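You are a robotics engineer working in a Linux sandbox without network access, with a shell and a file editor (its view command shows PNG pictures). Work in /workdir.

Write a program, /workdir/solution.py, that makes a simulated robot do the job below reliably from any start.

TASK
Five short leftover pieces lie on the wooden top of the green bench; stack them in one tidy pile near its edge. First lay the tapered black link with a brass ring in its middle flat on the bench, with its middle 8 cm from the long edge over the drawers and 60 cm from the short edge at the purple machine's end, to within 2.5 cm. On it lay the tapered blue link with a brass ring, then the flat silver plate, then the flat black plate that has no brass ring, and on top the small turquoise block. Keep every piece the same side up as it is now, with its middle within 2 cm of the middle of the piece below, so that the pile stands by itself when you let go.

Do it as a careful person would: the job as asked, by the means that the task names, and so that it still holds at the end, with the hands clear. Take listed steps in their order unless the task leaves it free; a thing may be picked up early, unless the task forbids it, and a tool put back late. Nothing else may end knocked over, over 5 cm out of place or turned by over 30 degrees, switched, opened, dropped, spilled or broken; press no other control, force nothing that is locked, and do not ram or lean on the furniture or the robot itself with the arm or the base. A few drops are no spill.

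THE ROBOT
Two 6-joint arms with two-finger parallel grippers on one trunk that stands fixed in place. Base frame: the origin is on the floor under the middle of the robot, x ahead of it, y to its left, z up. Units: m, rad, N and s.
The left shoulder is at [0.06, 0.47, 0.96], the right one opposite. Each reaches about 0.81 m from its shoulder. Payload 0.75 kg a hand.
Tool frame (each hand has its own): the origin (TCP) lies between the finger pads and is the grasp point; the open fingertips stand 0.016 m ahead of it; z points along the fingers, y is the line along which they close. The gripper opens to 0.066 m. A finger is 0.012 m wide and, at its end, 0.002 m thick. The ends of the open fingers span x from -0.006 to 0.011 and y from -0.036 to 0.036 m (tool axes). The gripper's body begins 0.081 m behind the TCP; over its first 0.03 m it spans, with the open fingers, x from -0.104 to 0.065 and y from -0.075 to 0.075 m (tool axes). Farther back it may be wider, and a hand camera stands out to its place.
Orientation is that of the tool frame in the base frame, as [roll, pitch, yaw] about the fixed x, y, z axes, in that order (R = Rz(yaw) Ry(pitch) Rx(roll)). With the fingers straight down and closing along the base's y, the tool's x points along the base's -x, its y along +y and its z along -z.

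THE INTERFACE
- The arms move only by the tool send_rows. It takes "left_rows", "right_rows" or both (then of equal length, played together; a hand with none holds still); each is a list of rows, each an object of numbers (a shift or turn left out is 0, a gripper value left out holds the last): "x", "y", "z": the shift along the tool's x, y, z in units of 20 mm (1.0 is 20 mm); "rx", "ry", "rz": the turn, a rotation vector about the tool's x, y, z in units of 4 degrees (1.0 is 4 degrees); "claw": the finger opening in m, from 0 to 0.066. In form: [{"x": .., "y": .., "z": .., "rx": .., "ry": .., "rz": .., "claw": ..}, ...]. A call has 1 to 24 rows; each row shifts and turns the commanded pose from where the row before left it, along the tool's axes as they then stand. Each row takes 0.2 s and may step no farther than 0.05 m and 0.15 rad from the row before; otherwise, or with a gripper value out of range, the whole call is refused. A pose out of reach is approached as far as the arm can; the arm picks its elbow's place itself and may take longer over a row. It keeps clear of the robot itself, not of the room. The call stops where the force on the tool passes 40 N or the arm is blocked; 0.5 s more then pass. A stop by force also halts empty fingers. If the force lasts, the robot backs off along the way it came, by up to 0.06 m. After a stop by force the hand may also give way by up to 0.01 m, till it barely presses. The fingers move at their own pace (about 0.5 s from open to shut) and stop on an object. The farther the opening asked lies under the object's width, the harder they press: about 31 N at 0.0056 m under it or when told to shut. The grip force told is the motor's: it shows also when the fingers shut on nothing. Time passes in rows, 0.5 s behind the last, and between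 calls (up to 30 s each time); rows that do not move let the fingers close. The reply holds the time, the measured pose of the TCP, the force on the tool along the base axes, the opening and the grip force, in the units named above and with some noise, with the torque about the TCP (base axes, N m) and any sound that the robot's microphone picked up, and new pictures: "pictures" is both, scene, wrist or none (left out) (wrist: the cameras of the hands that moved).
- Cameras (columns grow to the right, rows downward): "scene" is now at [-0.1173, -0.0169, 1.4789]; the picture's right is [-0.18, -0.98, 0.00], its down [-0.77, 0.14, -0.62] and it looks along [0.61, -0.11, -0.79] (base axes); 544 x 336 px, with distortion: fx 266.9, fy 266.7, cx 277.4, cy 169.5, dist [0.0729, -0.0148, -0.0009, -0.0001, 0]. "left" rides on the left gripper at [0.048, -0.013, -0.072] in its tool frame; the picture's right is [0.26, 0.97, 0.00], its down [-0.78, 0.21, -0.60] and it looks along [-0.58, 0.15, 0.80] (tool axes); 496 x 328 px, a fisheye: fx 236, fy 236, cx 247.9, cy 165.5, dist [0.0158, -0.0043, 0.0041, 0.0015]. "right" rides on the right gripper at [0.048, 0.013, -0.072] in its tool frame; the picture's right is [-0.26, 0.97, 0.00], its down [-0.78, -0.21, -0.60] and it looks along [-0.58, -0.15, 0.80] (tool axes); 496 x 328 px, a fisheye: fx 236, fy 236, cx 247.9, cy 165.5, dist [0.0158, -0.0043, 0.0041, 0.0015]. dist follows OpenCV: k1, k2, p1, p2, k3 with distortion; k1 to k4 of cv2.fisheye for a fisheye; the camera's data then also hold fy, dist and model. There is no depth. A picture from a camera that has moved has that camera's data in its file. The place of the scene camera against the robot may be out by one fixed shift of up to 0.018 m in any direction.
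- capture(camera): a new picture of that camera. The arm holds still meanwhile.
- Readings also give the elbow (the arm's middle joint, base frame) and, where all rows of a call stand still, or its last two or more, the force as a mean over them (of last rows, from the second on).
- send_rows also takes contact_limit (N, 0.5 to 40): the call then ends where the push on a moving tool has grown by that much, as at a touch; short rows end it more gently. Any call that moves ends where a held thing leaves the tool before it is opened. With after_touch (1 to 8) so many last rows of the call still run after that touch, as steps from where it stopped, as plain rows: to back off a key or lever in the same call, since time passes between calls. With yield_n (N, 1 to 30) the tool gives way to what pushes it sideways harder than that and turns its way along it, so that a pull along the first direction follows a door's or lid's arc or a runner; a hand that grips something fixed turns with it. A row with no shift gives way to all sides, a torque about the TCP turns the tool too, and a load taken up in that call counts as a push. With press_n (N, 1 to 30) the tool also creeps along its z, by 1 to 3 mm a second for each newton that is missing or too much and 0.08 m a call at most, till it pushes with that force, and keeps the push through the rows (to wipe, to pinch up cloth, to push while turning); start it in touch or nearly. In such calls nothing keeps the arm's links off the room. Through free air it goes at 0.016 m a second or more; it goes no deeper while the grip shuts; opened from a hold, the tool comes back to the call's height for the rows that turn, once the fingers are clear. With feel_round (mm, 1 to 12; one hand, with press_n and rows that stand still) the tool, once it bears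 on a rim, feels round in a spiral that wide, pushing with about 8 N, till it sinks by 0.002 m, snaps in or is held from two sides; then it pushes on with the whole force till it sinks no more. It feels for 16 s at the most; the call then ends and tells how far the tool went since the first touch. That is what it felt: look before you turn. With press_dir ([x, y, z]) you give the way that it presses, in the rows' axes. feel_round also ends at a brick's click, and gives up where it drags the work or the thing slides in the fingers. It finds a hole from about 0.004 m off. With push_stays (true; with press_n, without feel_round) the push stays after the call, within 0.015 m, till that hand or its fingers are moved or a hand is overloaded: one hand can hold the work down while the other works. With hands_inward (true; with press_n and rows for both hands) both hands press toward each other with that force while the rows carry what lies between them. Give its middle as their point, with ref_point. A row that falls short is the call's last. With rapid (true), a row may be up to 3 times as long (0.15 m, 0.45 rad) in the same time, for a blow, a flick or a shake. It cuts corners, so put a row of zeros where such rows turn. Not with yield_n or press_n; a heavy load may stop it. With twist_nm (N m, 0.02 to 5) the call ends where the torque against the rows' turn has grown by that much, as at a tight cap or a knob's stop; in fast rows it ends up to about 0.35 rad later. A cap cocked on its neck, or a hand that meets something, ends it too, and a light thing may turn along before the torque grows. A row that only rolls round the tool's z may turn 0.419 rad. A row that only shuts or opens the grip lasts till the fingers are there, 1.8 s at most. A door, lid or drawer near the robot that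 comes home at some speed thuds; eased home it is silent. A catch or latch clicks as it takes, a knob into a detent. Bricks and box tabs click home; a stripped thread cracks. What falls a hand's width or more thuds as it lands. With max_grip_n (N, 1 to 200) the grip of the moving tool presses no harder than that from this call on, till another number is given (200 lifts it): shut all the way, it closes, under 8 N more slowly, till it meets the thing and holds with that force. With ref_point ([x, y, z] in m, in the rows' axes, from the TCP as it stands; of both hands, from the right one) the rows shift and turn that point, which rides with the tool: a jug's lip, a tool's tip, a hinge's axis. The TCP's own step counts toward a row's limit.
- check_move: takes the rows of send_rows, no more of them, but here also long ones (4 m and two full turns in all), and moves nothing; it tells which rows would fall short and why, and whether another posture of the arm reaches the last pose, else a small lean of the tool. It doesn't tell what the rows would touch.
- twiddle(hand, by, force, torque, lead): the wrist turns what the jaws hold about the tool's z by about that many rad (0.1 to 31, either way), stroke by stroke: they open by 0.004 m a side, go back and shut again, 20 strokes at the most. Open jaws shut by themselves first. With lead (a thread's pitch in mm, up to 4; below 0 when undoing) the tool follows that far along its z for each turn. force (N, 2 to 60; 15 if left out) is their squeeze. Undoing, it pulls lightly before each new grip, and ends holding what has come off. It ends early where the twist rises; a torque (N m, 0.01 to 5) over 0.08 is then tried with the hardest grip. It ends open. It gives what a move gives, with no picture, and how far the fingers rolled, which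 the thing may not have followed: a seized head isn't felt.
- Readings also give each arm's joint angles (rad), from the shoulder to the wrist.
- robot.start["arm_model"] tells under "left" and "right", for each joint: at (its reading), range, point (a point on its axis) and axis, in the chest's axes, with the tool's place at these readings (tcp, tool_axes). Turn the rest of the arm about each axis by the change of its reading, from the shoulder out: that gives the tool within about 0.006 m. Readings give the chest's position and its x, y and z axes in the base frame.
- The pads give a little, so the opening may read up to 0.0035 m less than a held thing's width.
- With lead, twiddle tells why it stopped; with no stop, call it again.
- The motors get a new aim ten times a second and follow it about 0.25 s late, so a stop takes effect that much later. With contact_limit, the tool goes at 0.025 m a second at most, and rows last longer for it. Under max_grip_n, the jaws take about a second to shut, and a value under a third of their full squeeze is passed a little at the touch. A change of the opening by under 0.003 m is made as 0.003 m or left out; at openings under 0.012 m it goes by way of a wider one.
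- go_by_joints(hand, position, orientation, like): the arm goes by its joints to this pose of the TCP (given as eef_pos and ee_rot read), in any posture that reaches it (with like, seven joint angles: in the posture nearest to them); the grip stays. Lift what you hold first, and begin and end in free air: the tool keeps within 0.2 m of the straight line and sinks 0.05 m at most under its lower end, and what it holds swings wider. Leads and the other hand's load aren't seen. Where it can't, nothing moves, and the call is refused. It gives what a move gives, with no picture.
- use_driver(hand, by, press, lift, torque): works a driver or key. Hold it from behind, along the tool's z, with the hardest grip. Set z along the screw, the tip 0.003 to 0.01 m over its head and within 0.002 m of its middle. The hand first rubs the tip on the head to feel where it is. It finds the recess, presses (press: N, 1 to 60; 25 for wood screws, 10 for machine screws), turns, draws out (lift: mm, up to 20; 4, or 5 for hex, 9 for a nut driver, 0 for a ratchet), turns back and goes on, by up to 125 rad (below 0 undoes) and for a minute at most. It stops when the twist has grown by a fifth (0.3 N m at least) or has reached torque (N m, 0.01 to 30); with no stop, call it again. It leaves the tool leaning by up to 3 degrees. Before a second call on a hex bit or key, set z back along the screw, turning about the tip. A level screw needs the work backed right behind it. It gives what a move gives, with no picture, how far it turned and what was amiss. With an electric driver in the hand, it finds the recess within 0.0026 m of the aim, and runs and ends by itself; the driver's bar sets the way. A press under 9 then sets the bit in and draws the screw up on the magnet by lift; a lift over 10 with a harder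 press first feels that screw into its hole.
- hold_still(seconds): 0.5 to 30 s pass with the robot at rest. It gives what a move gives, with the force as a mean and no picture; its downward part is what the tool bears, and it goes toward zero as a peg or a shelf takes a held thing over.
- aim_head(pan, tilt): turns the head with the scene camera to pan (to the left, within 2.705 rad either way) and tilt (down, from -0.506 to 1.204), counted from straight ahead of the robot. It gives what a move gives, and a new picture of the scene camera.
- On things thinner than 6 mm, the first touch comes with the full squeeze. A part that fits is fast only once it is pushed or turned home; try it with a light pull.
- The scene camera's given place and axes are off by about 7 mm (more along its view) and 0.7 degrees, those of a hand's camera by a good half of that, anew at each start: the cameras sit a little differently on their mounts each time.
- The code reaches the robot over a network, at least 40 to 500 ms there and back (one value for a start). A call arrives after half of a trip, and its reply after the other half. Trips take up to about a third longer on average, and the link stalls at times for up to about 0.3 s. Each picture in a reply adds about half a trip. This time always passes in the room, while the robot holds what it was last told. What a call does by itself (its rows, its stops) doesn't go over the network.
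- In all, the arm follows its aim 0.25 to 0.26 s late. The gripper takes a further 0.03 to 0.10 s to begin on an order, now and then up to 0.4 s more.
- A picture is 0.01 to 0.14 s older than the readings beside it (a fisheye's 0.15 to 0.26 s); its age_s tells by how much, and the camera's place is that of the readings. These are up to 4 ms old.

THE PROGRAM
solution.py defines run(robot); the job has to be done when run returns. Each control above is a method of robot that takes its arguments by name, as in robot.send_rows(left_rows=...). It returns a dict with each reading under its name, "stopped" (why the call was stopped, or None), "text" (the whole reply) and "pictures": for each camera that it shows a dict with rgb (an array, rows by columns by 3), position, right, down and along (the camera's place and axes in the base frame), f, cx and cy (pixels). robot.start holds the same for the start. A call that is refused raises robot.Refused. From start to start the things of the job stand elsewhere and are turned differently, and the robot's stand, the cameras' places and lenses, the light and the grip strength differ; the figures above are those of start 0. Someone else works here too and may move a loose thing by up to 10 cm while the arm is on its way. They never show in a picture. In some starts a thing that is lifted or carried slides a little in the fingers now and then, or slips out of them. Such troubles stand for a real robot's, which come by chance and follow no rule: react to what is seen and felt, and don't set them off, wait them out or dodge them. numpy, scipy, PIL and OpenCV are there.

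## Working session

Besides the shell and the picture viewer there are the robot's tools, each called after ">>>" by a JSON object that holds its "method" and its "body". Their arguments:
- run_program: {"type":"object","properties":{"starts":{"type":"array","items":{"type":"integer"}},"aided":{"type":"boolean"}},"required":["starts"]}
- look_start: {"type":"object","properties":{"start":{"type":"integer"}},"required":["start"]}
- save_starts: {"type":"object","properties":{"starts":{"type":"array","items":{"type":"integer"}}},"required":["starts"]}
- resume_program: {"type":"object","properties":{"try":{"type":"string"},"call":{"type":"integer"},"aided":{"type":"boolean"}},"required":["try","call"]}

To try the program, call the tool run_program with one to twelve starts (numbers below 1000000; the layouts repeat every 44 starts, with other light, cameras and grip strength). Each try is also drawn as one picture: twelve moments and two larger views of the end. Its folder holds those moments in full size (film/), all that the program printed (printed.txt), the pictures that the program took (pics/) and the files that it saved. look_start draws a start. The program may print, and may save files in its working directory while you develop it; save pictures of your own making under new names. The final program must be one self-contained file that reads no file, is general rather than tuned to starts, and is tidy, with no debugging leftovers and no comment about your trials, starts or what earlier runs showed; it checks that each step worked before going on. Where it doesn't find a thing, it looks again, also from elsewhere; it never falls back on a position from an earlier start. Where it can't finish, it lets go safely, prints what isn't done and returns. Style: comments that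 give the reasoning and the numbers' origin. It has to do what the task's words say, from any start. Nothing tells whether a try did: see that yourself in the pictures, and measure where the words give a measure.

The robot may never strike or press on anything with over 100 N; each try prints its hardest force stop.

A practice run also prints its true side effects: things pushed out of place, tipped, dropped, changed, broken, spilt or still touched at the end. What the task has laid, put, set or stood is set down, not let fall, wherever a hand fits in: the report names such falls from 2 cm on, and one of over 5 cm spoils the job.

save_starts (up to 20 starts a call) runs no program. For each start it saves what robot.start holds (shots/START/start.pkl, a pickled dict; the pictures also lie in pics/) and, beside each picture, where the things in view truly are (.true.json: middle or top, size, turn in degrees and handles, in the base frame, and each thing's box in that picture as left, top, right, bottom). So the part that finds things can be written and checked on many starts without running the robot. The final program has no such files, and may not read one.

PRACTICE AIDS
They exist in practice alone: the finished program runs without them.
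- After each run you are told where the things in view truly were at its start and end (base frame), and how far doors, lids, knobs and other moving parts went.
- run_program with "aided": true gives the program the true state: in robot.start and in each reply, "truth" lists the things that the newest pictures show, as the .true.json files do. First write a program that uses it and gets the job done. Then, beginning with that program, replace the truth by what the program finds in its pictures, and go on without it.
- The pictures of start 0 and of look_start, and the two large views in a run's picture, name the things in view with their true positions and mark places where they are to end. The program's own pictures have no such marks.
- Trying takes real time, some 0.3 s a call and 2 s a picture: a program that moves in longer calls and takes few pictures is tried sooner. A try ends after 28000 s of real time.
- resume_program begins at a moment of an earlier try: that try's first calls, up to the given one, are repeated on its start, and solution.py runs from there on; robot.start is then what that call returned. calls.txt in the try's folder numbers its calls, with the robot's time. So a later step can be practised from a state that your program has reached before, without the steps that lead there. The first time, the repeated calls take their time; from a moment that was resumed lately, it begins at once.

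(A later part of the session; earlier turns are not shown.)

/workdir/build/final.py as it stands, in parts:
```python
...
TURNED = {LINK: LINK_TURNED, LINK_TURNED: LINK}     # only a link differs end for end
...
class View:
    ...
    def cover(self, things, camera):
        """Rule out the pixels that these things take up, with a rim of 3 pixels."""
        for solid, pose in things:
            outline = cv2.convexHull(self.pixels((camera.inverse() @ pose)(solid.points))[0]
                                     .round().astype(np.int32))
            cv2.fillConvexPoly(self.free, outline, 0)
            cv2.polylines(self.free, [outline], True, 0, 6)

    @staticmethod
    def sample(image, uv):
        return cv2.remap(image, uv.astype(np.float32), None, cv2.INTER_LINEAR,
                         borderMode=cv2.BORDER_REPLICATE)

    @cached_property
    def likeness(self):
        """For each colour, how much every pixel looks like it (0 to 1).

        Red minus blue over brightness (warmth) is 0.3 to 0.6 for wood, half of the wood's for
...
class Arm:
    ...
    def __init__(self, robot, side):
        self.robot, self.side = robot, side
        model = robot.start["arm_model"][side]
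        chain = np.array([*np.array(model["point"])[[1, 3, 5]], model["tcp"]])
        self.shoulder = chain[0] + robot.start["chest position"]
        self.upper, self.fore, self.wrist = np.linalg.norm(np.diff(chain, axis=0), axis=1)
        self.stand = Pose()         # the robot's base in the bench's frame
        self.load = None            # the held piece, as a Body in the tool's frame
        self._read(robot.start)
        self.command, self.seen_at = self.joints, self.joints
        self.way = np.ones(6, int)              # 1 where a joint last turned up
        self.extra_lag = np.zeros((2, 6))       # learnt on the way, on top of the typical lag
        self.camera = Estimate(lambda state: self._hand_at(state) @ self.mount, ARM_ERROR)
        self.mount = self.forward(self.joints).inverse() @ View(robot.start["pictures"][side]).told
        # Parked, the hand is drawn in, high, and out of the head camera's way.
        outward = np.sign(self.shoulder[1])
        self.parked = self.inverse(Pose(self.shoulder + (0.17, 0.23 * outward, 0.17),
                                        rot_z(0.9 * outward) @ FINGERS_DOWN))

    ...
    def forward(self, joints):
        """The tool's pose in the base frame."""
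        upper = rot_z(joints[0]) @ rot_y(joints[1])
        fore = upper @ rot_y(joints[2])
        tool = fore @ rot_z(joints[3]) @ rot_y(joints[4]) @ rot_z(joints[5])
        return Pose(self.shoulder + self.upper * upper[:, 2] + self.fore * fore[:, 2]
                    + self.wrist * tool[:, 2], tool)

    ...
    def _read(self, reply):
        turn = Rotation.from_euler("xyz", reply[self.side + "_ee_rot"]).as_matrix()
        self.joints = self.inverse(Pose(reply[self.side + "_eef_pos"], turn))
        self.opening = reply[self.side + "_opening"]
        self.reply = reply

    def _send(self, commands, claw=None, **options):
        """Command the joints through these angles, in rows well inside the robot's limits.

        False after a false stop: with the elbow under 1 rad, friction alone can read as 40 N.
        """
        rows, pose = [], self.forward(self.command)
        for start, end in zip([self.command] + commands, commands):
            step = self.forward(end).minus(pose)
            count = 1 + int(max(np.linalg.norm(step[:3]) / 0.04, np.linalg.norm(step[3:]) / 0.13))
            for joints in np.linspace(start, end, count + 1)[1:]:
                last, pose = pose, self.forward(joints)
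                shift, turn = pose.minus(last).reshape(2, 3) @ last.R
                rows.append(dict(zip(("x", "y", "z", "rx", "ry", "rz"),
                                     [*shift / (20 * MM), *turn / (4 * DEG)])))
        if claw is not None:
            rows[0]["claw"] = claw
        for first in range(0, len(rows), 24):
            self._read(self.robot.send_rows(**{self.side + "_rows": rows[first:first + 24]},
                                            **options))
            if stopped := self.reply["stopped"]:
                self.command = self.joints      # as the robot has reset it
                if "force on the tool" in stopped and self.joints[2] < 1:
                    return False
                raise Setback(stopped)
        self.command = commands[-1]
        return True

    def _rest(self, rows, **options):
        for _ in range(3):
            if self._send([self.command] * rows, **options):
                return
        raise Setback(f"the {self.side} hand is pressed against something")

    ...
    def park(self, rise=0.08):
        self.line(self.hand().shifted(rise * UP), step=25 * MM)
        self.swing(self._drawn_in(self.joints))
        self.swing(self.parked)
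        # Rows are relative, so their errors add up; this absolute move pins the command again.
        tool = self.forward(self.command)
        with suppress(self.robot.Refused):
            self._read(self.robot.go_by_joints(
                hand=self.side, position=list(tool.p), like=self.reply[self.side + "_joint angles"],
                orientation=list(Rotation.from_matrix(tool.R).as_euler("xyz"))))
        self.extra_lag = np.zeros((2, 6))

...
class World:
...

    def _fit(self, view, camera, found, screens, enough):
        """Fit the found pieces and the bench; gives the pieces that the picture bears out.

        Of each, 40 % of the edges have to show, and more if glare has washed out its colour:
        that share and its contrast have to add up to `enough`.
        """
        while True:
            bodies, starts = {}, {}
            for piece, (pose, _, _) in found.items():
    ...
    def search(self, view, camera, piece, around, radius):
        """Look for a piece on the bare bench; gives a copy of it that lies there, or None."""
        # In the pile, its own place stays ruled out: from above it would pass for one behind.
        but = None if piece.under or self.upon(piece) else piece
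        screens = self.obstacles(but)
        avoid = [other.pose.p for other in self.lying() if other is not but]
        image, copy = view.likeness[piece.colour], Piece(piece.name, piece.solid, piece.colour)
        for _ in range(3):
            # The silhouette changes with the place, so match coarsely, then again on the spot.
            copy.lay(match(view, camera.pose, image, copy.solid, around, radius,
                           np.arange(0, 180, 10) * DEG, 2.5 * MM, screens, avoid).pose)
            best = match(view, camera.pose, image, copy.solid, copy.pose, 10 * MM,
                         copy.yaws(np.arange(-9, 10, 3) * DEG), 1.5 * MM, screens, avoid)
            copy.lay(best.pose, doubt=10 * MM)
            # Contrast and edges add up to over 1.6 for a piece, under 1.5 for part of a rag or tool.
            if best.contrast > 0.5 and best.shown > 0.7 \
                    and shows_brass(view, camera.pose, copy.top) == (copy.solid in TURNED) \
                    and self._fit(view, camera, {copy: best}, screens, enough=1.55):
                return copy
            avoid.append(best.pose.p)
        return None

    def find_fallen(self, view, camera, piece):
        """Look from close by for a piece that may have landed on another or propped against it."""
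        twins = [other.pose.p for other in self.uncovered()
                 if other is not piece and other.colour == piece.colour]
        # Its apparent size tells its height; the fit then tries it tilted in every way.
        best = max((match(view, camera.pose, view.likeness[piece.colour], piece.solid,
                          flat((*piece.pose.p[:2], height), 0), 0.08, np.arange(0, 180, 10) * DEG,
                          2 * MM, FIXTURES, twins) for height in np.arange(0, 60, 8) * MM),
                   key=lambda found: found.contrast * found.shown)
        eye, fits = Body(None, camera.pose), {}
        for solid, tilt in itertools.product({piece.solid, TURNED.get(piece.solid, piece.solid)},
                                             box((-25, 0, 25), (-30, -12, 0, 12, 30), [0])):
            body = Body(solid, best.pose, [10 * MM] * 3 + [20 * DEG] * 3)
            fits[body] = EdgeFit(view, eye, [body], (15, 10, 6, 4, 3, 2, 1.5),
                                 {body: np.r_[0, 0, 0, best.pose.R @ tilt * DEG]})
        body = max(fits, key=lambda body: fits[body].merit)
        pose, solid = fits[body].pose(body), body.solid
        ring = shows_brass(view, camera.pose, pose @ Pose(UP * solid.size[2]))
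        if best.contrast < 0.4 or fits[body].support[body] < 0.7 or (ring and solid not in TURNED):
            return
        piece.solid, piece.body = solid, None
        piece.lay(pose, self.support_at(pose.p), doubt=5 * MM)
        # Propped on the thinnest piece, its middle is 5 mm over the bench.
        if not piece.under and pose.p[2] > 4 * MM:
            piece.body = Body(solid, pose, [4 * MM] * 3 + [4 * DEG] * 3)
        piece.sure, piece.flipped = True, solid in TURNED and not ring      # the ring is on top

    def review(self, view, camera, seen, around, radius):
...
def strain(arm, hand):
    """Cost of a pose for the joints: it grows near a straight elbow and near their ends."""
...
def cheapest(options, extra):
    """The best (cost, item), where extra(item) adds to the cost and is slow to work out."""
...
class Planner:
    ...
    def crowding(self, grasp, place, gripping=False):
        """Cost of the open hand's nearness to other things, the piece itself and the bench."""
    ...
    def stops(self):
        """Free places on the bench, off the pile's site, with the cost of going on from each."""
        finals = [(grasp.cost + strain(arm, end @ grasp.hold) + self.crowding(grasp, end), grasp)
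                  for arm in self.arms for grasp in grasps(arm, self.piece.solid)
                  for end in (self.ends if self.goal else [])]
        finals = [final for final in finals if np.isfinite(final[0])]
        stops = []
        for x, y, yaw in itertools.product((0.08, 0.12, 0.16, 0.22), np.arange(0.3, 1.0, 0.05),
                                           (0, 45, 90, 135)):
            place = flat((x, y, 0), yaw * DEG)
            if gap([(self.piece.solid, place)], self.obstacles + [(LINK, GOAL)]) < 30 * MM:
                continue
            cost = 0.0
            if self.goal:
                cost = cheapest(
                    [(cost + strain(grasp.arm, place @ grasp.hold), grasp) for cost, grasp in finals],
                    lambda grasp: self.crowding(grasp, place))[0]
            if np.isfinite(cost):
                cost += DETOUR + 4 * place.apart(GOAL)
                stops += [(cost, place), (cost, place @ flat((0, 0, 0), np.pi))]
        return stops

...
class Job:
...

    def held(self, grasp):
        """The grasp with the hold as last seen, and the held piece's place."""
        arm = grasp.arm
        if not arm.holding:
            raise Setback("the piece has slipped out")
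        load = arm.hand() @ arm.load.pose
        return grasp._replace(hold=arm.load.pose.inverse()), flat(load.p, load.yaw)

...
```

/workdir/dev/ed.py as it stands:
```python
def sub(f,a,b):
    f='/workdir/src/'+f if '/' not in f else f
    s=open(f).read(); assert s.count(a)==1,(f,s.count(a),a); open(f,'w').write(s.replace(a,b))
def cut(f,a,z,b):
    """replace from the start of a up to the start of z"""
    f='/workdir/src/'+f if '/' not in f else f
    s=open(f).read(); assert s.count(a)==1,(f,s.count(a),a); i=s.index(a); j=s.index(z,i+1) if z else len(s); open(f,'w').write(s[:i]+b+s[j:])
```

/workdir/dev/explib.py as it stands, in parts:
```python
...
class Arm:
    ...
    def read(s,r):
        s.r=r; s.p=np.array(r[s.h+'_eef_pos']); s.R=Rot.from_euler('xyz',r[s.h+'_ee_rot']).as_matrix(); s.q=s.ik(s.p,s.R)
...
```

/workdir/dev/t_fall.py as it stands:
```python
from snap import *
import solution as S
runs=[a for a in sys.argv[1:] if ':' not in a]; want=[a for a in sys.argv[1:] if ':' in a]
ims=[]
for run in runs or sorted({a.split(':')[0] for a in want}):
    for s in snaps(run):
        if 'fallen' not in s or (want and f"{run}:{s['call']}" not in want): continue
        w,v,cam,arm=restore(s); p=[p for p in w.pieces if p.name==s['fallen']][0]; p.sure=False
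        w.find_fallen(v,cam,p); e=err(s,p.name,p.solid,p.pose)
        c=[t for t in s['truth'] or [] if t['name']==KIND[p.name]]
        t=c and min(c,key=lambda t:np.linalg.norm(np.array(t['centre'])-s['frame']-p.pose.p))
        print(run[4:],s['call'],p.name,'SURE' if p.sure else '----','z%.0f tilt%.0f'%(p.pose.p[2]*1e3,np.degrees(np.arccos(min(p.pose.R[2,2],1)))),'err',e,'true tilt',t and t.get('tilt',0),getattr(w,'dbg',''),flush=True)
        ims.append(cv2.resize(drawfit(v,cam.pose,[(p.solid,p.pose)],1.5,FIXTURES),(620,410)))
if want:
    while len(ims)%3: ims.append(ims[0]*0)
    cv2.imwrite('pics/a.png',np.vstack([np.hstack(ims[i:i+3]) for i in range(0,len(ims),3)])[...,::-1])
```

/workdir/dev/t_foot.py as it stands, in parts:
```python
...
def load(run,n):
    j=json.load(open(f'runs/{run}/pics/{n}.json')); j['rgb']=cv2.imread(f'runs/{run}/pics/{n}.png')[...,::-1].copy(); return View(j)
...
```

```bash
cd /workdir && export PYTHONPATH=$PYTHONPATH:dev && cat > /tmp/a.py <<'E'
import pickle,numpy as np,sys,glob,re,os
np.set_printoptions(precision=0,suppress=True,linewidth=220)
for d in sorted(glob.glob('/workdir/runs/01[1-6]*')):
    if not os.path.exists(d+'/log.pkl'): continue
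    L=open(d+'/log.txt').read().split('\n')
    st=[(int(l.split()[0]),l) for l in L if 'STOPPED' in l and 'force on the tool' in l]
    if not st: continue
    S=pickle.load(open(d+'/log.pkl','rb'))[0]
    for c,l in st[:3]:
        print(os.path.basename(d),l[:60],l[125:330])
        i=max(k for k,s in enumerate(S) if s['call']<c)
        for s in S[i:i+4]:
            if 'after' in s: print('   ',s['call'],'L'*s['load'],'z%.0f'%(s['z']*1e3),'q',s['after'][:3]*1e3,'moved',(s['after']-s['before'])[:3]*1e3,'cmd-q',(s['path'][-1]-s['after'])*1e3,'n',len(s['path']))
E
python /tmp/a.py | head -120
```

```text
011_start1 267 STOPPED stopped in row 3 (left hand): the force on the t p); the commanded pose is now the measured one
    266 L z76 q [-433. 1105.  392.] moved [-30. -52. 116.] cmd-q [-257. -470.  654.   -3. -352.  -23.] n 10
    267 L z70 q [-440. 1054.  448.] moved [ -7. -52.  56.] cmd-q [-250. -418.  598.    2. -337.  -36.] n 9
    268 L z84 q [-459. 1010.  501.] moved [-18. -44.  53.] cmd-q [-232. -374.  545.   -1. -313.  -26.] n 8
    269 L z93 q [-686.  676. 1027.] moved [-227. -333.  527.] cmd-q [ -5. -41.  18.  -4.  -7.  -9.] n 7
011_start1 268 STOPPED stopped in row 3 (left hand): the force on the t p); the commanded pose is now the measured one
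    267 L z70 q [-440. 1054.  448.] moved [ -7. -52.  56.] cmd-q [-250. -418.  598.    2. -337.  -36.] n 9
    268 L z84 q [-459. 1010.  501.] moved [-18. -44.  53.] cmd-q [-232. -374.  545.   -1. -313.  -26.] n 8
    269 L z93 q [-686.  676. 1027.] moved [-227. -333.  527.] cmd-q [ -5. -41.  18.  -4.  -7.  -9.] n 7
    270 L z114 q [-687.  677. 1027.] moved [-1.  1. -0.] cmd-q [ -3. -41.  19.  -4.  -7. -10.] n 2
011_start1 269 STOPPED stopped in row 3 (left hand): the force on the t p); the commanded pose is now the measured one
    268 L z84 q [-459. 1010.  501.] moved [-18. -44.  53.] cmd-q [-232. -374.  545.   -1. -313.  -26.] n 8
    269 L z93 q [-686.  676. 1027.] moved [-227. -333.  527.] cmd-q [ -5. -41.  18.  -4.  -7.  -9.] n 7
    270 L z114 q [-687.  677. 1027.] moved [-1.  1. -0.] cmd-q [ -3. -41.  19.  -4.  -7. -10.] n 2
    271 L z114 q [-690.  676. 1032.] moved [-3. -1.  5.] cmd-q [-3. -1. 12. -7.  3. -6.] n 2
014_start45 471 STOPPED stopped in row 3 (left hand): the force on the t p); the commanded pose is now the measured one
    470 L z57 q [-424. 1111.  409.] moved [-24. -69. 111.] cmd-q [-315. -413.  537.   -0. -263.  -31.] n 11
    471 L z63 q [-435. 1082.  456.] moved [-11. -29.  46.] cmd-q [-305. -384.  491.   -0. -244.  -37.] n 10
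    472 L z66 q [-736.  734.  941.] moved [-301. -349.  485.] cmd-q [ -4. -35.   6.  -2.  -2.  -1.] n 9
    473 L z112 q [-738.  747.  941.] moved [-2. 13.  0.] cmd-q [-2.  1.  6. -6.  3. -0.] n 2
014_start45 472 STOPPED stopped in row 3 (left hand): the force on the t p); the commanded pose is now the measured one
    471 L z63 q [-435. 1082.  456.] moved [-11. -29.  46.] cmd-q [-305. -384.  491.   -0. -244.  -37.] n 10
    472 L z66 q [-736.  734.  941.] moved [-301. -349.  485.] cmd-q [ -4. -35.   6.  -2.  -2.  -1.] n 9
    473 L z112 q [-738.  747.  941.] moved [-2. 13.  0.] cmd-q [-2.  1.  6. -6.  3. -0.] n 2
    474 L z103 q [-737.  747.  943.] moved [1. 0. 3.] cmd-q [-3.  1.  3. -6.  3. -4.] n 3
015_start56  20 STOPPED stopped in row 24 (left hand): the force on the  op); the commanded pose is now the measured one
    19  z232 q [-819.  745.  278.] moved [  -15.   771. -1097.] cmd-q [ -3.  -7. -39.   2.  32.  -6.] n 24
    20  z241 q [-813.  842.  260.] moved [  6.  97. -18.] cmd-q [  4.  41. -22.   0.  -0.  -1.] n 6
    21  z199 q [-813.  845.  256.] moved [-0.  2. -4.] cmd-q [  4.  38. -17.  -1.   0.  -1.] n 2
    22  z197 q [-812.  844.  257.] moved [ 1. -0.  2.] cmd-q [  3.  39. -19.  -0.   2.  -0.] n 1
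015_start56 329 STOPPED stopped in row 7 (left hand): the force on the t p); the commanded pose is now the measured one
    328  z96 q [-238.  993.  479.] moved [-11. -65. 243.] cmd-q [ -6. -49.  61.  -4. -57.  10.] n 7
    329  z60 q [-241.  982.  527.] moved [ -3. -11.  48.] cmd-q [ -3. -38.  13.  -4.  -6.   7.] n 2
    330  z52 q [-241.  980.  532.] moved [-0. -2.  5.] cmd-q [-3.  3.  8. -0. -1.  3.] n 2
    331  z52 q [-241.  981.  534.] moved [-0.  1.  2.] cmd-q [-4. 10. 10.  3. -8. -3.] n 2
016_start102 184 STOPPED stopped in row 2 (left hand): the force on the t p); the commanded pose is now the measured one
    182  z231 q [-309.  932.  260.] moved [  -12.   958. -1117.] cmd-q [ -1. -39.   9.  -6.  26.  -0.] n 26
    184  z156 q [-303.  737.  712.] moved [   6. -196.  452.] cmd-q [ 4.  2.  6.  1. -2.  3.] n 3
    185  z124 q [-303.  731.  730.] moved [ 0. -5. 19.] cmd-q [  3.   7. -12.   1.   6.   2.] n 2
    186  z122 q [-321.  700.  983.] moved [-18. -31. 253.] cmd-q [-1. 38.  4.  0. -6.  4.] n 10
016_start102 195 STOPPED stopped in row 4 (left hand): the force on the t p); the commanded pose is now the measured one
    194  z123 q [-305.  831.  247.] moved [   1.  123. -519.] cmd-q [-0. 19. -7.  7. 43. -1.] n 4
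    195  z209 q [-302.  -52. 1385.] moved [   3. -883. 1138.] cmd-q [ -3.  18.  -2.  -5.   7. -12.] n 25
    197  z237 q [ 983.  -31. 1381.] moved [1285.   21.   -4.] cmd-q [-47.  15. -12.  50.  14. -42.] n 16
    200  z228 q [ 937.  -15. 1379.] moved [-7.  3. -3.] cmd-q [ -0.  -1. -10.   2.   6.  -6.] n 3
016_start89 209 STOPPED stopped in row 3 (left hand): the force on the t p); the commanded pose is now the measured one
    208 L z69 q [-395. 1075.  450.] moved [ -9. -97. 175.] cmd-q [-274. -363.  527.   -3. -306.  -47.] n 11
    209 L z72 q [-663.  709.  979.] moved [-267. -366.  529.] cmd-q [ -7.   3.  -2.  -7. -13.   3.] n 10
    210 L z112 q [-664.  709.  977.] moved [-1.  1. -2.] cmd-q [ -5.   2.   0.  -9. -12.   6.] n 2
    211 L z113 q [-666.  710.  988.] moved [-2.  1. 11.] cmd-q [-4.  4. 10. -4.  1.  7.] n 2
```

```bash
cd /workdir && export PYTHONPATH=$PYTHONPATH:dev && rm -rf dev/src_016 && cp -r src dev/src_016 && cat dev/ed.py && cat > /tmp/e.py <<'E'
from ed import *
W,A,P,J='50_world.py','40_arm.py','60_plan.py','70_job.py'
import inspect; print(inspect.getsource(sub))
E
python /tmp/e.py; cat build.sh
```

```text
def sub(f,a,b):
    f='/workdir/src/'+f if '/' not in f else f
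    s=open(f).read(); assert s.count(a)==1,(f,s.count(a),a); open(f,'w').write(s.replace(a,b))
def cut(f,a,z,b):
    """replace from the start of a up to the start of z"""
    f='/workdir/src/'+f if '/' not in f else f
    s=open(f).read(); assert s.count(a)==1,(f,s.count(a),a); i=s.index(a); j=s.index(z,i+1) if z else len(s); open(f,'w').write(s[:i]+b+s[j:])
def sub(f,a,b):
    f='/workdir/src/'+f if '/' not in f else f
    s=open(f).read(); assert s.count(a)==1,(f,s.count(a),a); open(f,'w').write(s.replace(a,b))

#!/bin/sh
cd /workdir && cat src/[0-9]*.py > build/final.py && cp build/final.py solution.py
if [ "$1" = dev ]; then cat dev/harness.py >> solution.py; [ -n "$2" ] && cat dev/$2.py >> solution.py; fi
exit 0
```

```bash
cd /workdir && export PYTHONPATH=$PYTHONPATH:dev && cat > /tmp/e.py <<'E'
from ed import *
W,A,P,J='50_world.py','40_arm.py','60_plan.py','70_job.py'
sub(A,'''                self.command = self.joints      # as the robot has reset it
''','''                self._pin(self.joints)
''')
sub(A,'''    def _rest(self, rows, **options):
''','''    def _pin(self, command):
        """Set the command outright: the errors of relative rows add up, and a stop shifts it."""
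        self.command, tool = command, self.forward(command)
        with suppress(self.robot.Refused):
            self._read(self.robot.go_by_joints(
                hand=self.side, position=list(tool.p), like=self.reply[self.side + "_joint angles"],
                orientation=list(Rotation.from_matrix(tool.R).as_euler("xyz"))))

    def _rest(self, rows, **options):
''')
cut(A,'''        # Rows are relative, so their errors add up''','''        self.extra_lag = np.zeros((2, 6))

    def grip''','''        self._pin(self.command)
''')
sub(W,'''        if best.contrast < 0.4 or fits[body].support[body] < 0.7 or (ring and solid not in TURNED):
            return
''','''        # Where less than about half of it shows, its edges fit at any height.
        if best.contrast * best.shown < 0.4 or fits[body].support[body] < 0.7 \\
                or (ring and solid not in TURNED):
            return
''')
sub(W,'''        piece.sure, piece.flipped = True, solid in TURNED and not ring      # the ring is on top
''','''        piece.sure = True
        if best.shown > 0.9:        # else a link's ring, which is on its top, may only be hidden
            piece.flipped = solid in TURNED and not ring
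''')
sub(W,'''            # Contrast and edges add up to over 1.6 for a piece, under 1.5 for part of a rag or tool.
''','''            # Contrast and edges add up to over 1.6 for a piece, under 1.5 for a rag or a tool.
''')
sub(W,'''    def _fit(self, view, camera, found, screens, enough):''','''    @staticmethod
    def _fit(view, camera, found, screens, enough):''')
sub(J,'''    def held(self, grasp):''','''    @staticmethod
    def held(grasp):''')
sub(P,'''                cost = cheapest(
                    [(cost + strain(grasp.arm, place @ grasp.hold), grasp) for cost, grasp in finals],
                    lambda grasp: self.crowding(grasp, place))[0]
''','''                cost = cheapest([(final + strain(grasp.arm, place @ grasp.hold), grasp)
                                 for final, grasp in finals],
                                lambda grasp: self.crowding(grasp, place))[0]
''')
E
python /tmp/e.py && ./build.sh dev && awk 'length>100{print FILENAME": "FNR}' build/final.py; python -m pyflakes build/final.py 2>&1 | head; python dev/t_fall.py 016_start104 016_start97 016_start88 016_start101 015_start55 015_start56
```

```text
python3.13: No module named pyflakes
start104 24 black link ---- z0 tilt0 err [-31.4  58.8   0. ] true tilt 0 
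start97 24 black link ---- z-0 tilt0 err None true tilt 0 
start97 40 black link SURE z0 tilt0 err [-8.   2.7 -0. ] true tilt 0 
start88 36 black link SURE z0 tilt0 err [-1.2 -1.5 -0. ] true tilt 0 
start88 49 black link ---- z-0 tilt0 err [-1.2 -1.  -0. ] true tilt 0 
start88 208 black plate SURE z0 tilt0 err [-1.9 -1.1 -0. ] true tilt 0 
start101 38 black link SURE z0 tilt0 err [-1.4 -2.6 -0. ] true tilt 0 
start55 67 black link SURE z0 tilt0 err [ 1.1 -1.  -0. ] true tilt 0 
start55 111 black link SURE z0 tilt0 err [-1.7  1.2 -0. ] true tilt 0 
start55 199 blue link SURE z11 tilt16 err [-4.4  0.1  0.9] true tilt 16 
start55 263 silver plate SURE z0 tilt0 err [ 1.5  1.8 -0. ] true tilt 0 
start55 358 black plate SURE z0 tilt0 err [ 2.9 -2.8 -0. ] true tilt 0 
start55 468 turquoise block SURE z0 tilt0 err [-0.1  3.  -0. ] true tilt 180 
start56 59 black link SURE z14 tilt15 err [-3.9  3.6  1.5] true tilt 15 
start56 144 blue link SURE z5 tilt18 err [-1.8  5.2 -0.9] true tilt 19 
start56 207 silver plate SURE z0 tilt0 err [-4.8 -0.6 -0. ] true tilt 180 
start56 231 silver plate SURE z0 tilt0 err [-1.3 -0.1 -0. ] true tilt 180 
start56 296 black plate SURE z10 tilt17 err [-1.6  4.5 -1. ] true tilt 17 
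start56 413 turquoise block SURE z0 tilt0 err [-3.5  3.4 -0. ] true tilt 180 
```

```bash
cd /workdir && cat dev/drops.py; for r in 015_start55:468 015_start56:413 015_start62:317 014_start47:363 014_start44:452 015_start56:207; do n=${r#*:}; echo == $r; awk -v a=$((n-8)) -v b=$n '$1>=a&&$1<=b' runs/${r%:*}/log.txt | cut -c1-200; done
```

```text
_put = Job.put
def _put_with_drop(job, planner, grasp):
    piece, arm, w = planner.piece, grasp.arm, job.world
    done = _T.setdefault('dropped', set())
    if piece not in done and planner.goal:
        done.add(piece)
        rng = np.random.default_rng(int(abs(arm.joints.sum()) * 1e6))
        job.look(arm)
        g, start = job.held(grasp)
        for _ in range(3000):
            other = w.uncovered()[rng.integers(len(w.uncovered()))]
            if other.under and rng.random() < 0.7: continue
            place = flat(other.top.p + rot_z(rng.uniform(0, 7)) @ (rng.uniform(.015, .08), 0, 0), start.yaw + rng.uniform(-.8, .8))
            level = Pose(place.p - 5 * MM * UP, place.R)
            d = other.solid.distance(other.pose.inverse()(level.p))
            if d < -4 * MM or place.p[0] < .07 or gap([(piece.solid, level)], [(other.solid, other.pose)]) > -3 * MM: continue
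            rel = place.inverse()(other.pose.p)
            if abs(rel[0]) < 35 * MM or abs(rel[1]) > 12 * MM: continue
            if not np.isfinite(strain(arm, place @ g.hold)) or not planner.route(g, start.shifted(-CARRY * UP), place): continue
            job.carry(planner, grasp, place)
            job.bring(grasp, place, CARRY, 4 * MM)
            _log('INJECTED drop of', piece.name, 'on', other.name, _f(place.p), 'outside by %.0f' % (d * 1e3))
            arm.grip(WIDE_OPEN); arm.opening = 0.0
            raise Setback('injected slip')
    return _put(job, planner, grasp)
Job.put = _put_with_drop
_survey = World.survey
def _blind_survey(w, views=()):
    _survey(w, views)
    if 'blind' not in _T:
        _T['blind'] = 1
        for p in w.pieces[2:4]: p.body, p.sure = None, False
        _log('INJECTED blindness')
World.survey = _blind_survey
_wrap(Job, 'survey', lambda r, job, *a: _T.get('swept') or (_T.update(swept=1), _log('FALLEN-swept', _pieces(job.world), [p.name for p in job.world.missing()])))
== 015_start55:468
461   load su [82] state [-0.2 -0.1 -0.1] [0.2 0.2 -0.4] open 28.9  LOAD[295.6 562.3 26.8] tilt[-1.3 -0.0] err[0.7 -0.5 -0.2] 0.5 TILT1
461 look r hand[293 558 46] moved[0.2 0.0 0.2][-0.1 -0.2 0.0] strain[0] sc[] su[100]  LOAD[295.9 562.3 27.0] tilt[-1.2 -0.2] err[1.0 -0.5 0.0] 0.5 TILT1 :: 
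462   settle n1 first [1 1 -3] miss [1.2 0.9 -2.9] lag [-11 12 -10 7]
463   carried to [75 633 52] 73
464   settle n1 first [-1 -1 0] miss [-0.7 -0.7 0.3] lag [-9 9 -7 5]
464 INJECTED drop of turquoise block on black plate [75.3 633.4 52.2] outside by -2
465   grip 66 -> 66.0 hand [72.7 627.3 101.6]
466   grip 66 -> 66.0 hand [72.7 627.4 101.6]
468 FALLEN turquoise block sure sc 95/100 96/100 92/100 88/100 83/100 79/100 74/100 68/100 tilt [0.0 0.0] turb[132 694 0] 168 err[0.1 3.3 -0.0] 1.5 TILT180
== 015_start56:413
406   load su [90] state [0.3 0.0 1.3] [1.5 0.7 0.6] open 28.8  LOAD[140.5 813.1 27.3] tilt[-0.5 -1.4] err[-1.7 4.2 -0.7] 0.8
406 look l hand[141 817 49] moved[0.0 0.1 -0.0][0.1 0.0 0.0] strain[0] sc[] su[50]  LOAD[140.6 813.2 27.3] tilt[-0.4 -1.4] err[-1.7 4.2 -0.7] 0.8 :: 
407   settle n1 first [-0 -0 -2] miss [-0.4 -0.5 -2.4] lag [-2 -5 3 -4]
408   carried to [89 555 52] 87
409   settle n1 first [-1 0 -4] miss [-1.2 0.4 -3.7] lag [-2 -12 8 -4]
409 INJECTED drop of turquoise block on black plate [89.0 555.1 52.2] outside by 5
410   grip 66 -> 66.0 hand [89.2 558.8 100.7]
411   grip 50 -> 49.9 hand [89.3 558.2 91.5]
413 FALLEN turquoise block sure sc 91/48 92/46 96/41 93/40 86/41 88/37 85/35 81/34 tilt [0.0 0.0] turb[120 474 0] 112 err[-3.8 3.4 -0.0] 0.4 TILT180
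== 015_start62:317
310   load su [80] state [0.0 -0.0 -0.7] [0.1 -0.1 0.0] open 29.0  LOAD[250.2 652.1 31.1] tilt[-0.1 -0.1] err[-1.8 -1.9 1.1] 0.1
310 look r hand[250 649 51] moved[0.1 -0.0 -0.0][-0.0 -0.0 0.0] strain[0] sc[26/43] su[40]  LOAD[250.3 652.0 31.0] tilt[-0.2 -0.2] err[-1.7 -1.9 1.0] 0.1 :: 
311   settle n1 first [-0 0 -1] miss [-0.2 0.5 -0.7] lag [-1 2 -1 -3]
312   carried to [84 657 51] 99
313   settle n1 first [-0 0 -1] miss [-0.3 0.1 -0.6] lag [-8 2 -1 10]
313 INJECTED drop of turquoise block on black plate [83.5 657.4 51.1] outside by 17
314   grip 66 -> 66.0 hand [82.8 654.9 102.1]
315   grip 50 -> 49.9 hand [82.8 654.8 102.1]
317 FALLEN turquoise block sure sc 93/99 96/98 96/97 93/97 88/97 83/97 86/88 85/82 tilt [0.0 0.0] turb[66 731 0] 41 err[-1.2 -4.1 -0.0] -0.3 TILT180
== 014_start47:363
356   load su [81] state [0.3 -0.2 0.1] [1.1 0.3 0.4] open 29.1  LOAD[268.6 612.7 26.4] tilt[0.2 -0.7] err[-1.5 0.7 -0.6] 0.4 TILT1
356 look l hand[269 617 45] moved[0.1 -0.1 0.1][0.0 0.0 0.0] strain[0] sc[64/56] su[88 25]  LOAD[268.8 612.7 26.5] tilt[0.3 -0.7] err[-1.4 0.6 -0.5] 0.5 TILT1 :: blap[79 595 43] 91^ err[-2.0 0.2 0.5] 
357   settle n1 first [-1 -0 -3] miss [-0.7 -0.3 -3.0] lag [-7 2 -5 -2]
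358   carried to [99 603 53] 116
359   settle n1 first [1 -1 1] miss [0.7 -0.6 1.4] lag [-8 2 -5 4]
359 INJECTED drop of turquoise block on black plate [98.5 603.1 52.5] outside by -0
360   grip 66 -> 65.9 hand [96.4 607.1 101.8]
361   grip 50 -> 49.9 hand [96.6 607.4 102.0]
363 FALLEN turquoise block sure sc 94/64 93/63 97/57 95/55 93/54 89/53 87/50 81/49 tilt [7.7 -3.8] turb[147 619 -6] 105 err[0.4 -4.2 -6.2] 2.5
== 014_start44:452
445   load su [82] state [-0.1 0.1 -0.4] [0.7 -0.0 0.3] open 28.8  LOAD[204.1 686.8 32.6] tilt[0.3 -1.0] err[-1.1 2.7 0.6] -0.3 TILT1
445 look l hand[204 691 53] moved[-0.3 -0.2 -0.2][0.1 -0.0 -0.1] strain[0] sc[51/100] su[96 40]  LOAD[203.8 686.6 32.5] tilt[0.4 -1.0] err[-1.4 2.5 0.5] -0.4 TILT1 :: blap[79 608 42] 90^ err[-1.2 1.8 
446   settle n1 first [0 0 -1] miss [0.3 0.3 -1.5] lag [2 -7 -0 -7]
447   carried to [101 559 52] 94
448   settle n1 first [-0 -0 -2] miss [-0.0 -0.0 -1.5] lag [1 -4 -2 -9]
448 INJECTED drop of turquoise block on black plate [101.1 559.2 52.1] outside by 8
449   grip 66 -> 65.9 hand [100.1 564.0 103.9]
450   grip 50 -> 49.9 hand [99.0 563.9 103.6]
452 FALLEN turquoise block sure sc 68/100 70/100 72/100 73/100 70/100 65/100 60/100 54/100 tilt [2.3 -10.8] turb[94 480 21] 71 err[-4.8 13.9 15.3] 1.1 TILT90
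== 015_start56:207
200   load su [100] state [0.3 0.1 0.2] [-0.2 -0.2 -0.1] open 39.4  LOAD[127.2 445.6 30.3] tilt[-0.4 0.1] err[-3.8 0.6 0.3] 0.3
200 look r hand[128 438 48] moved[0.5 -0.1 -0.2][-0.1 -0.0 0.0] strain[0] sc[82/8] su[65]  LOAD[127.6 445.4 30.2] tilt[-0.4 0.1] err[-3.4 0.5 0.2] 0.3 :: 
201   settle n1 first [-2 0 -1] miss [-1.6 0.4 -1.2] lag [1 -5 -0 -5]
202   carried to [93 522 32] 97
203   settle n1 first [-1 1 0] miss [-0.7 1.1 0.3] lag [1 -5 -1 -5]
203 INJECTED drop of silver plate on blue link [93.4 522.0 32.1] outside by 26
204   grip 66 -> 65.4 hand [93.7 515.3 82.6]
205   grip 60 -> 59.5 hand [94.1 515.5 83.7]
207 FALLEN silver plate sure sc 90/93 86/92 81/92 74/92 70/86 67/83 60/84 54/82 tilt [0.0 0.0] silp[36 518 0] 90 err[-3.8 0.0 -0.0] -1.1 TILT180
```

```bash
cd /workdir && for r in 012_start8 013_start48 013_start49 016_start101 016_start88; do echo == $r; grep -B4 -A3 "SETBACK.*left the" runs/$r/log.txt | grep -v "load su\|settle" | cut -c1-210; done; grep -l "left the tool" runs/*/log.txt
```

```text
== 012_start8
 65 look l hand[187 636 17] moved[-0.1 -0.0 -0.2][0.0 0.0 0.0] strain[0] sc[93/99 80/100] su[100 100 20]  :: blal[81 597 0] 90 err[-2.3 -0.9 0.0] -0.1 | blul[187 631 0] 90 err[-1.6 0.1 0.0] 0.1
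 67   grip 0 -> 34.8 hand [187.5 634.0 20.9]
 68 STOPPED stopped in row 6 (left hand): the held thing left the tool; the commanded pose is now the measured one
 68 SETBACK in _send stopped in row 6 (left hand): the held thing left the tool; the commanded pose is now the measured one
 69   grip 56 -> 55.9 hand [187.2 634.6 50.4]
 77 head strain [0] sc [89/100 78/100 80/100 87/100 75/100] su [100 100 100 86 100 80] []
 77 SURVEY blal[81 597 0] 90 err[-2.0 -0.8 0.0] -0.2 | blul[188 632 0] 92 err[-0.8 0.6 0.0] -0.8 | silp[161 406 -0] 90 err[-0.9 -0.4 -0.0] 0.4 | blap[50 865 0] 0 err[-1.9 0.5 0.0] 0.0 | turb[295 738 -0] 91 err[
--
192 look l hand[54 865 47] moved[0.2 0.0 -0.0][0.0 -0.1 -0.1] strain[0] sc[] su[45]  LOAD[51.6 865.2 29.0] tilt[0.2 0.5] err[-0.4 0.2 -0.0] -0.3 :: 
194 STOPPED stopped in row 16 (left hand): the held thing left the tool; the commanded pose is now the measured one
194 SETBACK in _send stopped in row 16 (left hand): the held thing left the tool; the commanded pose is now the measured one
195   grip 60 -> 60.5 hand [138.6 627.9 89.9]
203 head strain [0] sc [85/100 70/82 75/100] su [89 93 100 80] []
203 SURVEY blal[85 595 0] 90 err[1.9 -2.7 0.0] 0.2 | blul[86 594 16] 91^ err[2.4 -1.8 -0.2] 1.0 | silp[84 595 32] 90^ err[-0.9 0.3 -0.2] 1.3 | blap[136 622 -0] 90 err[-1.7 0.2 -0.0] 0.4 | turb[294 737 0] 91 err
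== 013_start48
219 look l hand[250 742 54] moved[-0.0 0.3 -0.1][-0.0 -0.0 0.0] strain[0] sc[87/35] su[78 80]  LOAD[250.0 741.6 34.9] tilt[1.9 -0.7] err[-4.2 -2.3 0.9] -0.1 :: turb[210 643 -0] 90 err[-1.2 -2.9 -0.0] 0.0
221 STOPPED stopped in row 6 (left hand): the held thing left the tool; the commanded pose is now the measured one
221 SETBACK in _send stopped in row 6 (left hand): the held thing left the tool; the commanded pose is now the measured one
222   grip 60 -> 59.8 hand [215.6 703.5 90.3]
228 head strain [0] sc [85/100 88/100 80/100] su [99 44 98 82] []
228 SURVEY blal[85 600 -0] 90 err[1.2 -5.8 -0.0] 0.4 | blul[86 600 16] 89^ err[0.7 -1.2 0.0] 0.3 | silp[87 600 32] 89^ err[-2.1 -1.7 0.1] -0.4 | blap[220 707 0] -35 err[-14.8 -13.7 0.0] -15.3 | turb[209 644 -0]
== 013_start49
197 PUT skew 0
198 look l hand[177 795 47] moved[-0.1 -0.1 -0.1][0.1 0.0 0.0] strain[0] sc[86/98] su[58 100]  LOAD[178.6 794.9 28.3] tilt[-0.2 -0.3] err[-2.3 -0.0 0.3] 0.5 :: turb[195 666 -0] 90 err[-4.1 0.1 -0.0] -0.3
199 STOPPED stopped in row 3 (left hand): the held thing left the tool; the commanded pose is now the measured one
199 SETBACK in _send stopped in row 3 (left hand): the held thing left the tool; the commanded pose is now the measured one
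200   grip 60 -> 60.5 hand [176.8 795.7 70.8]
206 head strain [0] sc [75/100 80/100 78/100] su [75 91 100 75] []
206 SURVEY blal[86 593 0] 91 err[2.6 -3.2 0.0] -179.3 | blul[87 593 16] 93^ err[-0.3 0.0 -0.1] 1.7 | silp[89 591 32] 92^ err[-0.8 -1.1 -0.2] 0.9 | blap[179 790 -0] -0 err[-1.7 0.6 -0.0] 1.6 | turb[196 666 -0] 9
== 016_start101
 33 look r hand[201 579 48] moved[-0.0 -0.1 0.2][0.0 -0.0 -0.0] strain[0] sc[88/32] su[60 35]  LOAD[200.8 580.0 27.6] tilt[0.2 -0.4] err[-0.3 -1.0 0.6] 0.3 :: turb[277 537 -0] 89 err[-1.2 -1.3 -0.0] -0.7
 35 STOPPED stopped in row 7 (right hand): the held thing left the tool; the commanded pose is now the measured one
 35 SETBACK in _send stopped in row 7 (right hand): the held thing left the tool; the commanded pose is now the measured one
 36   grip 56 -> 55.9 hand [96.0 595.9 49.6]
 38 FALLEN black link sure sc 83/78 78/78 72/76 74/65 71/62 65/60 54/85 41/96 tilt [0.0 0.0] blal[138 587 0] 92 err[-1.3 -2.5 -0.0] 0.5
 44 head strain [0] sc [92/100 78/100 90/100 92/100 76/100] su [97 96 91 99 100 86] []
== 016_start88
 26 look r hand[172 564 19] moved[-0.1 -0.1 -0.1][-0.1 0.0 0.0] strain[0] sc[78/100 50/3] su[100 70]  :: blal[172 570 0] 90 err[-1.5 -1.0 0.0] 0.0
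 32   grip 0 -> 34.8 hand [171.1 562.2 18.6]
 33 STOPPED stopped in row 6 (right hand): the held thing left the tool; the commanded pose is now the measured one
 33 SETBACK in _send stopped in row 6 (right hand): the held thing left the tool; the commanded pose is now the measured one
 34   grip 56 -> 55.9 hand [170.8 562.3 45.5]
 36 FALLEN black link sure sc 82/100 76/100 70/100 63/100 57/100 53/100 48/100 43/100 tilt [0.0 0.0] blal[172 570 0] 90 err[-1.2 -1.3 -0.0] 0.1
 43 head strain [0] sc [90/100 79/100 81/100 92/100 79/100] su [98 97 100 75 100 85] []
--
203 look l hand[151 995 49] moved[0.0 0.0 0.0][0.0 0.0 0.0] strain[0] sc[] su[0]  LOAD[146.1 995.5 29.2] tilt[-0.3 -0.0] err[-1.9 -3.5 0.2] -0.0 :: 
205 STOPPED stopped in row 18 (left hand): the held thing left the tool; the commanded pose is now the measured one
205 SETBACK in _send stopped in row 18 (left hand): the held thing left the tool; the commanded pose is now the measured one
206   grip 60 -> 59.8 hand [138.1 663.4 91.3]
208 FALLEN black plate sure sc 91/100 87/100 82/100 76/100 70/100 65/100 59/100 54/100 tilt [0.0 0.0] blap[143 663 0] 102 err[-2.0 -0.9 -0.0] -0.0
214 head strain [0] sc [82/100 84/97 78/100] su [75 97 100 86] []
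runs/012_start8/log.txt
runs/013_start48/log.txt
runs/013_start49/log.txt
runs/014_start44/log.txt
runs/015_start55/log.txt
runs/015_start56/log.txt
runs/016_start101/log.txt
runs/016_start88/log.txt
```

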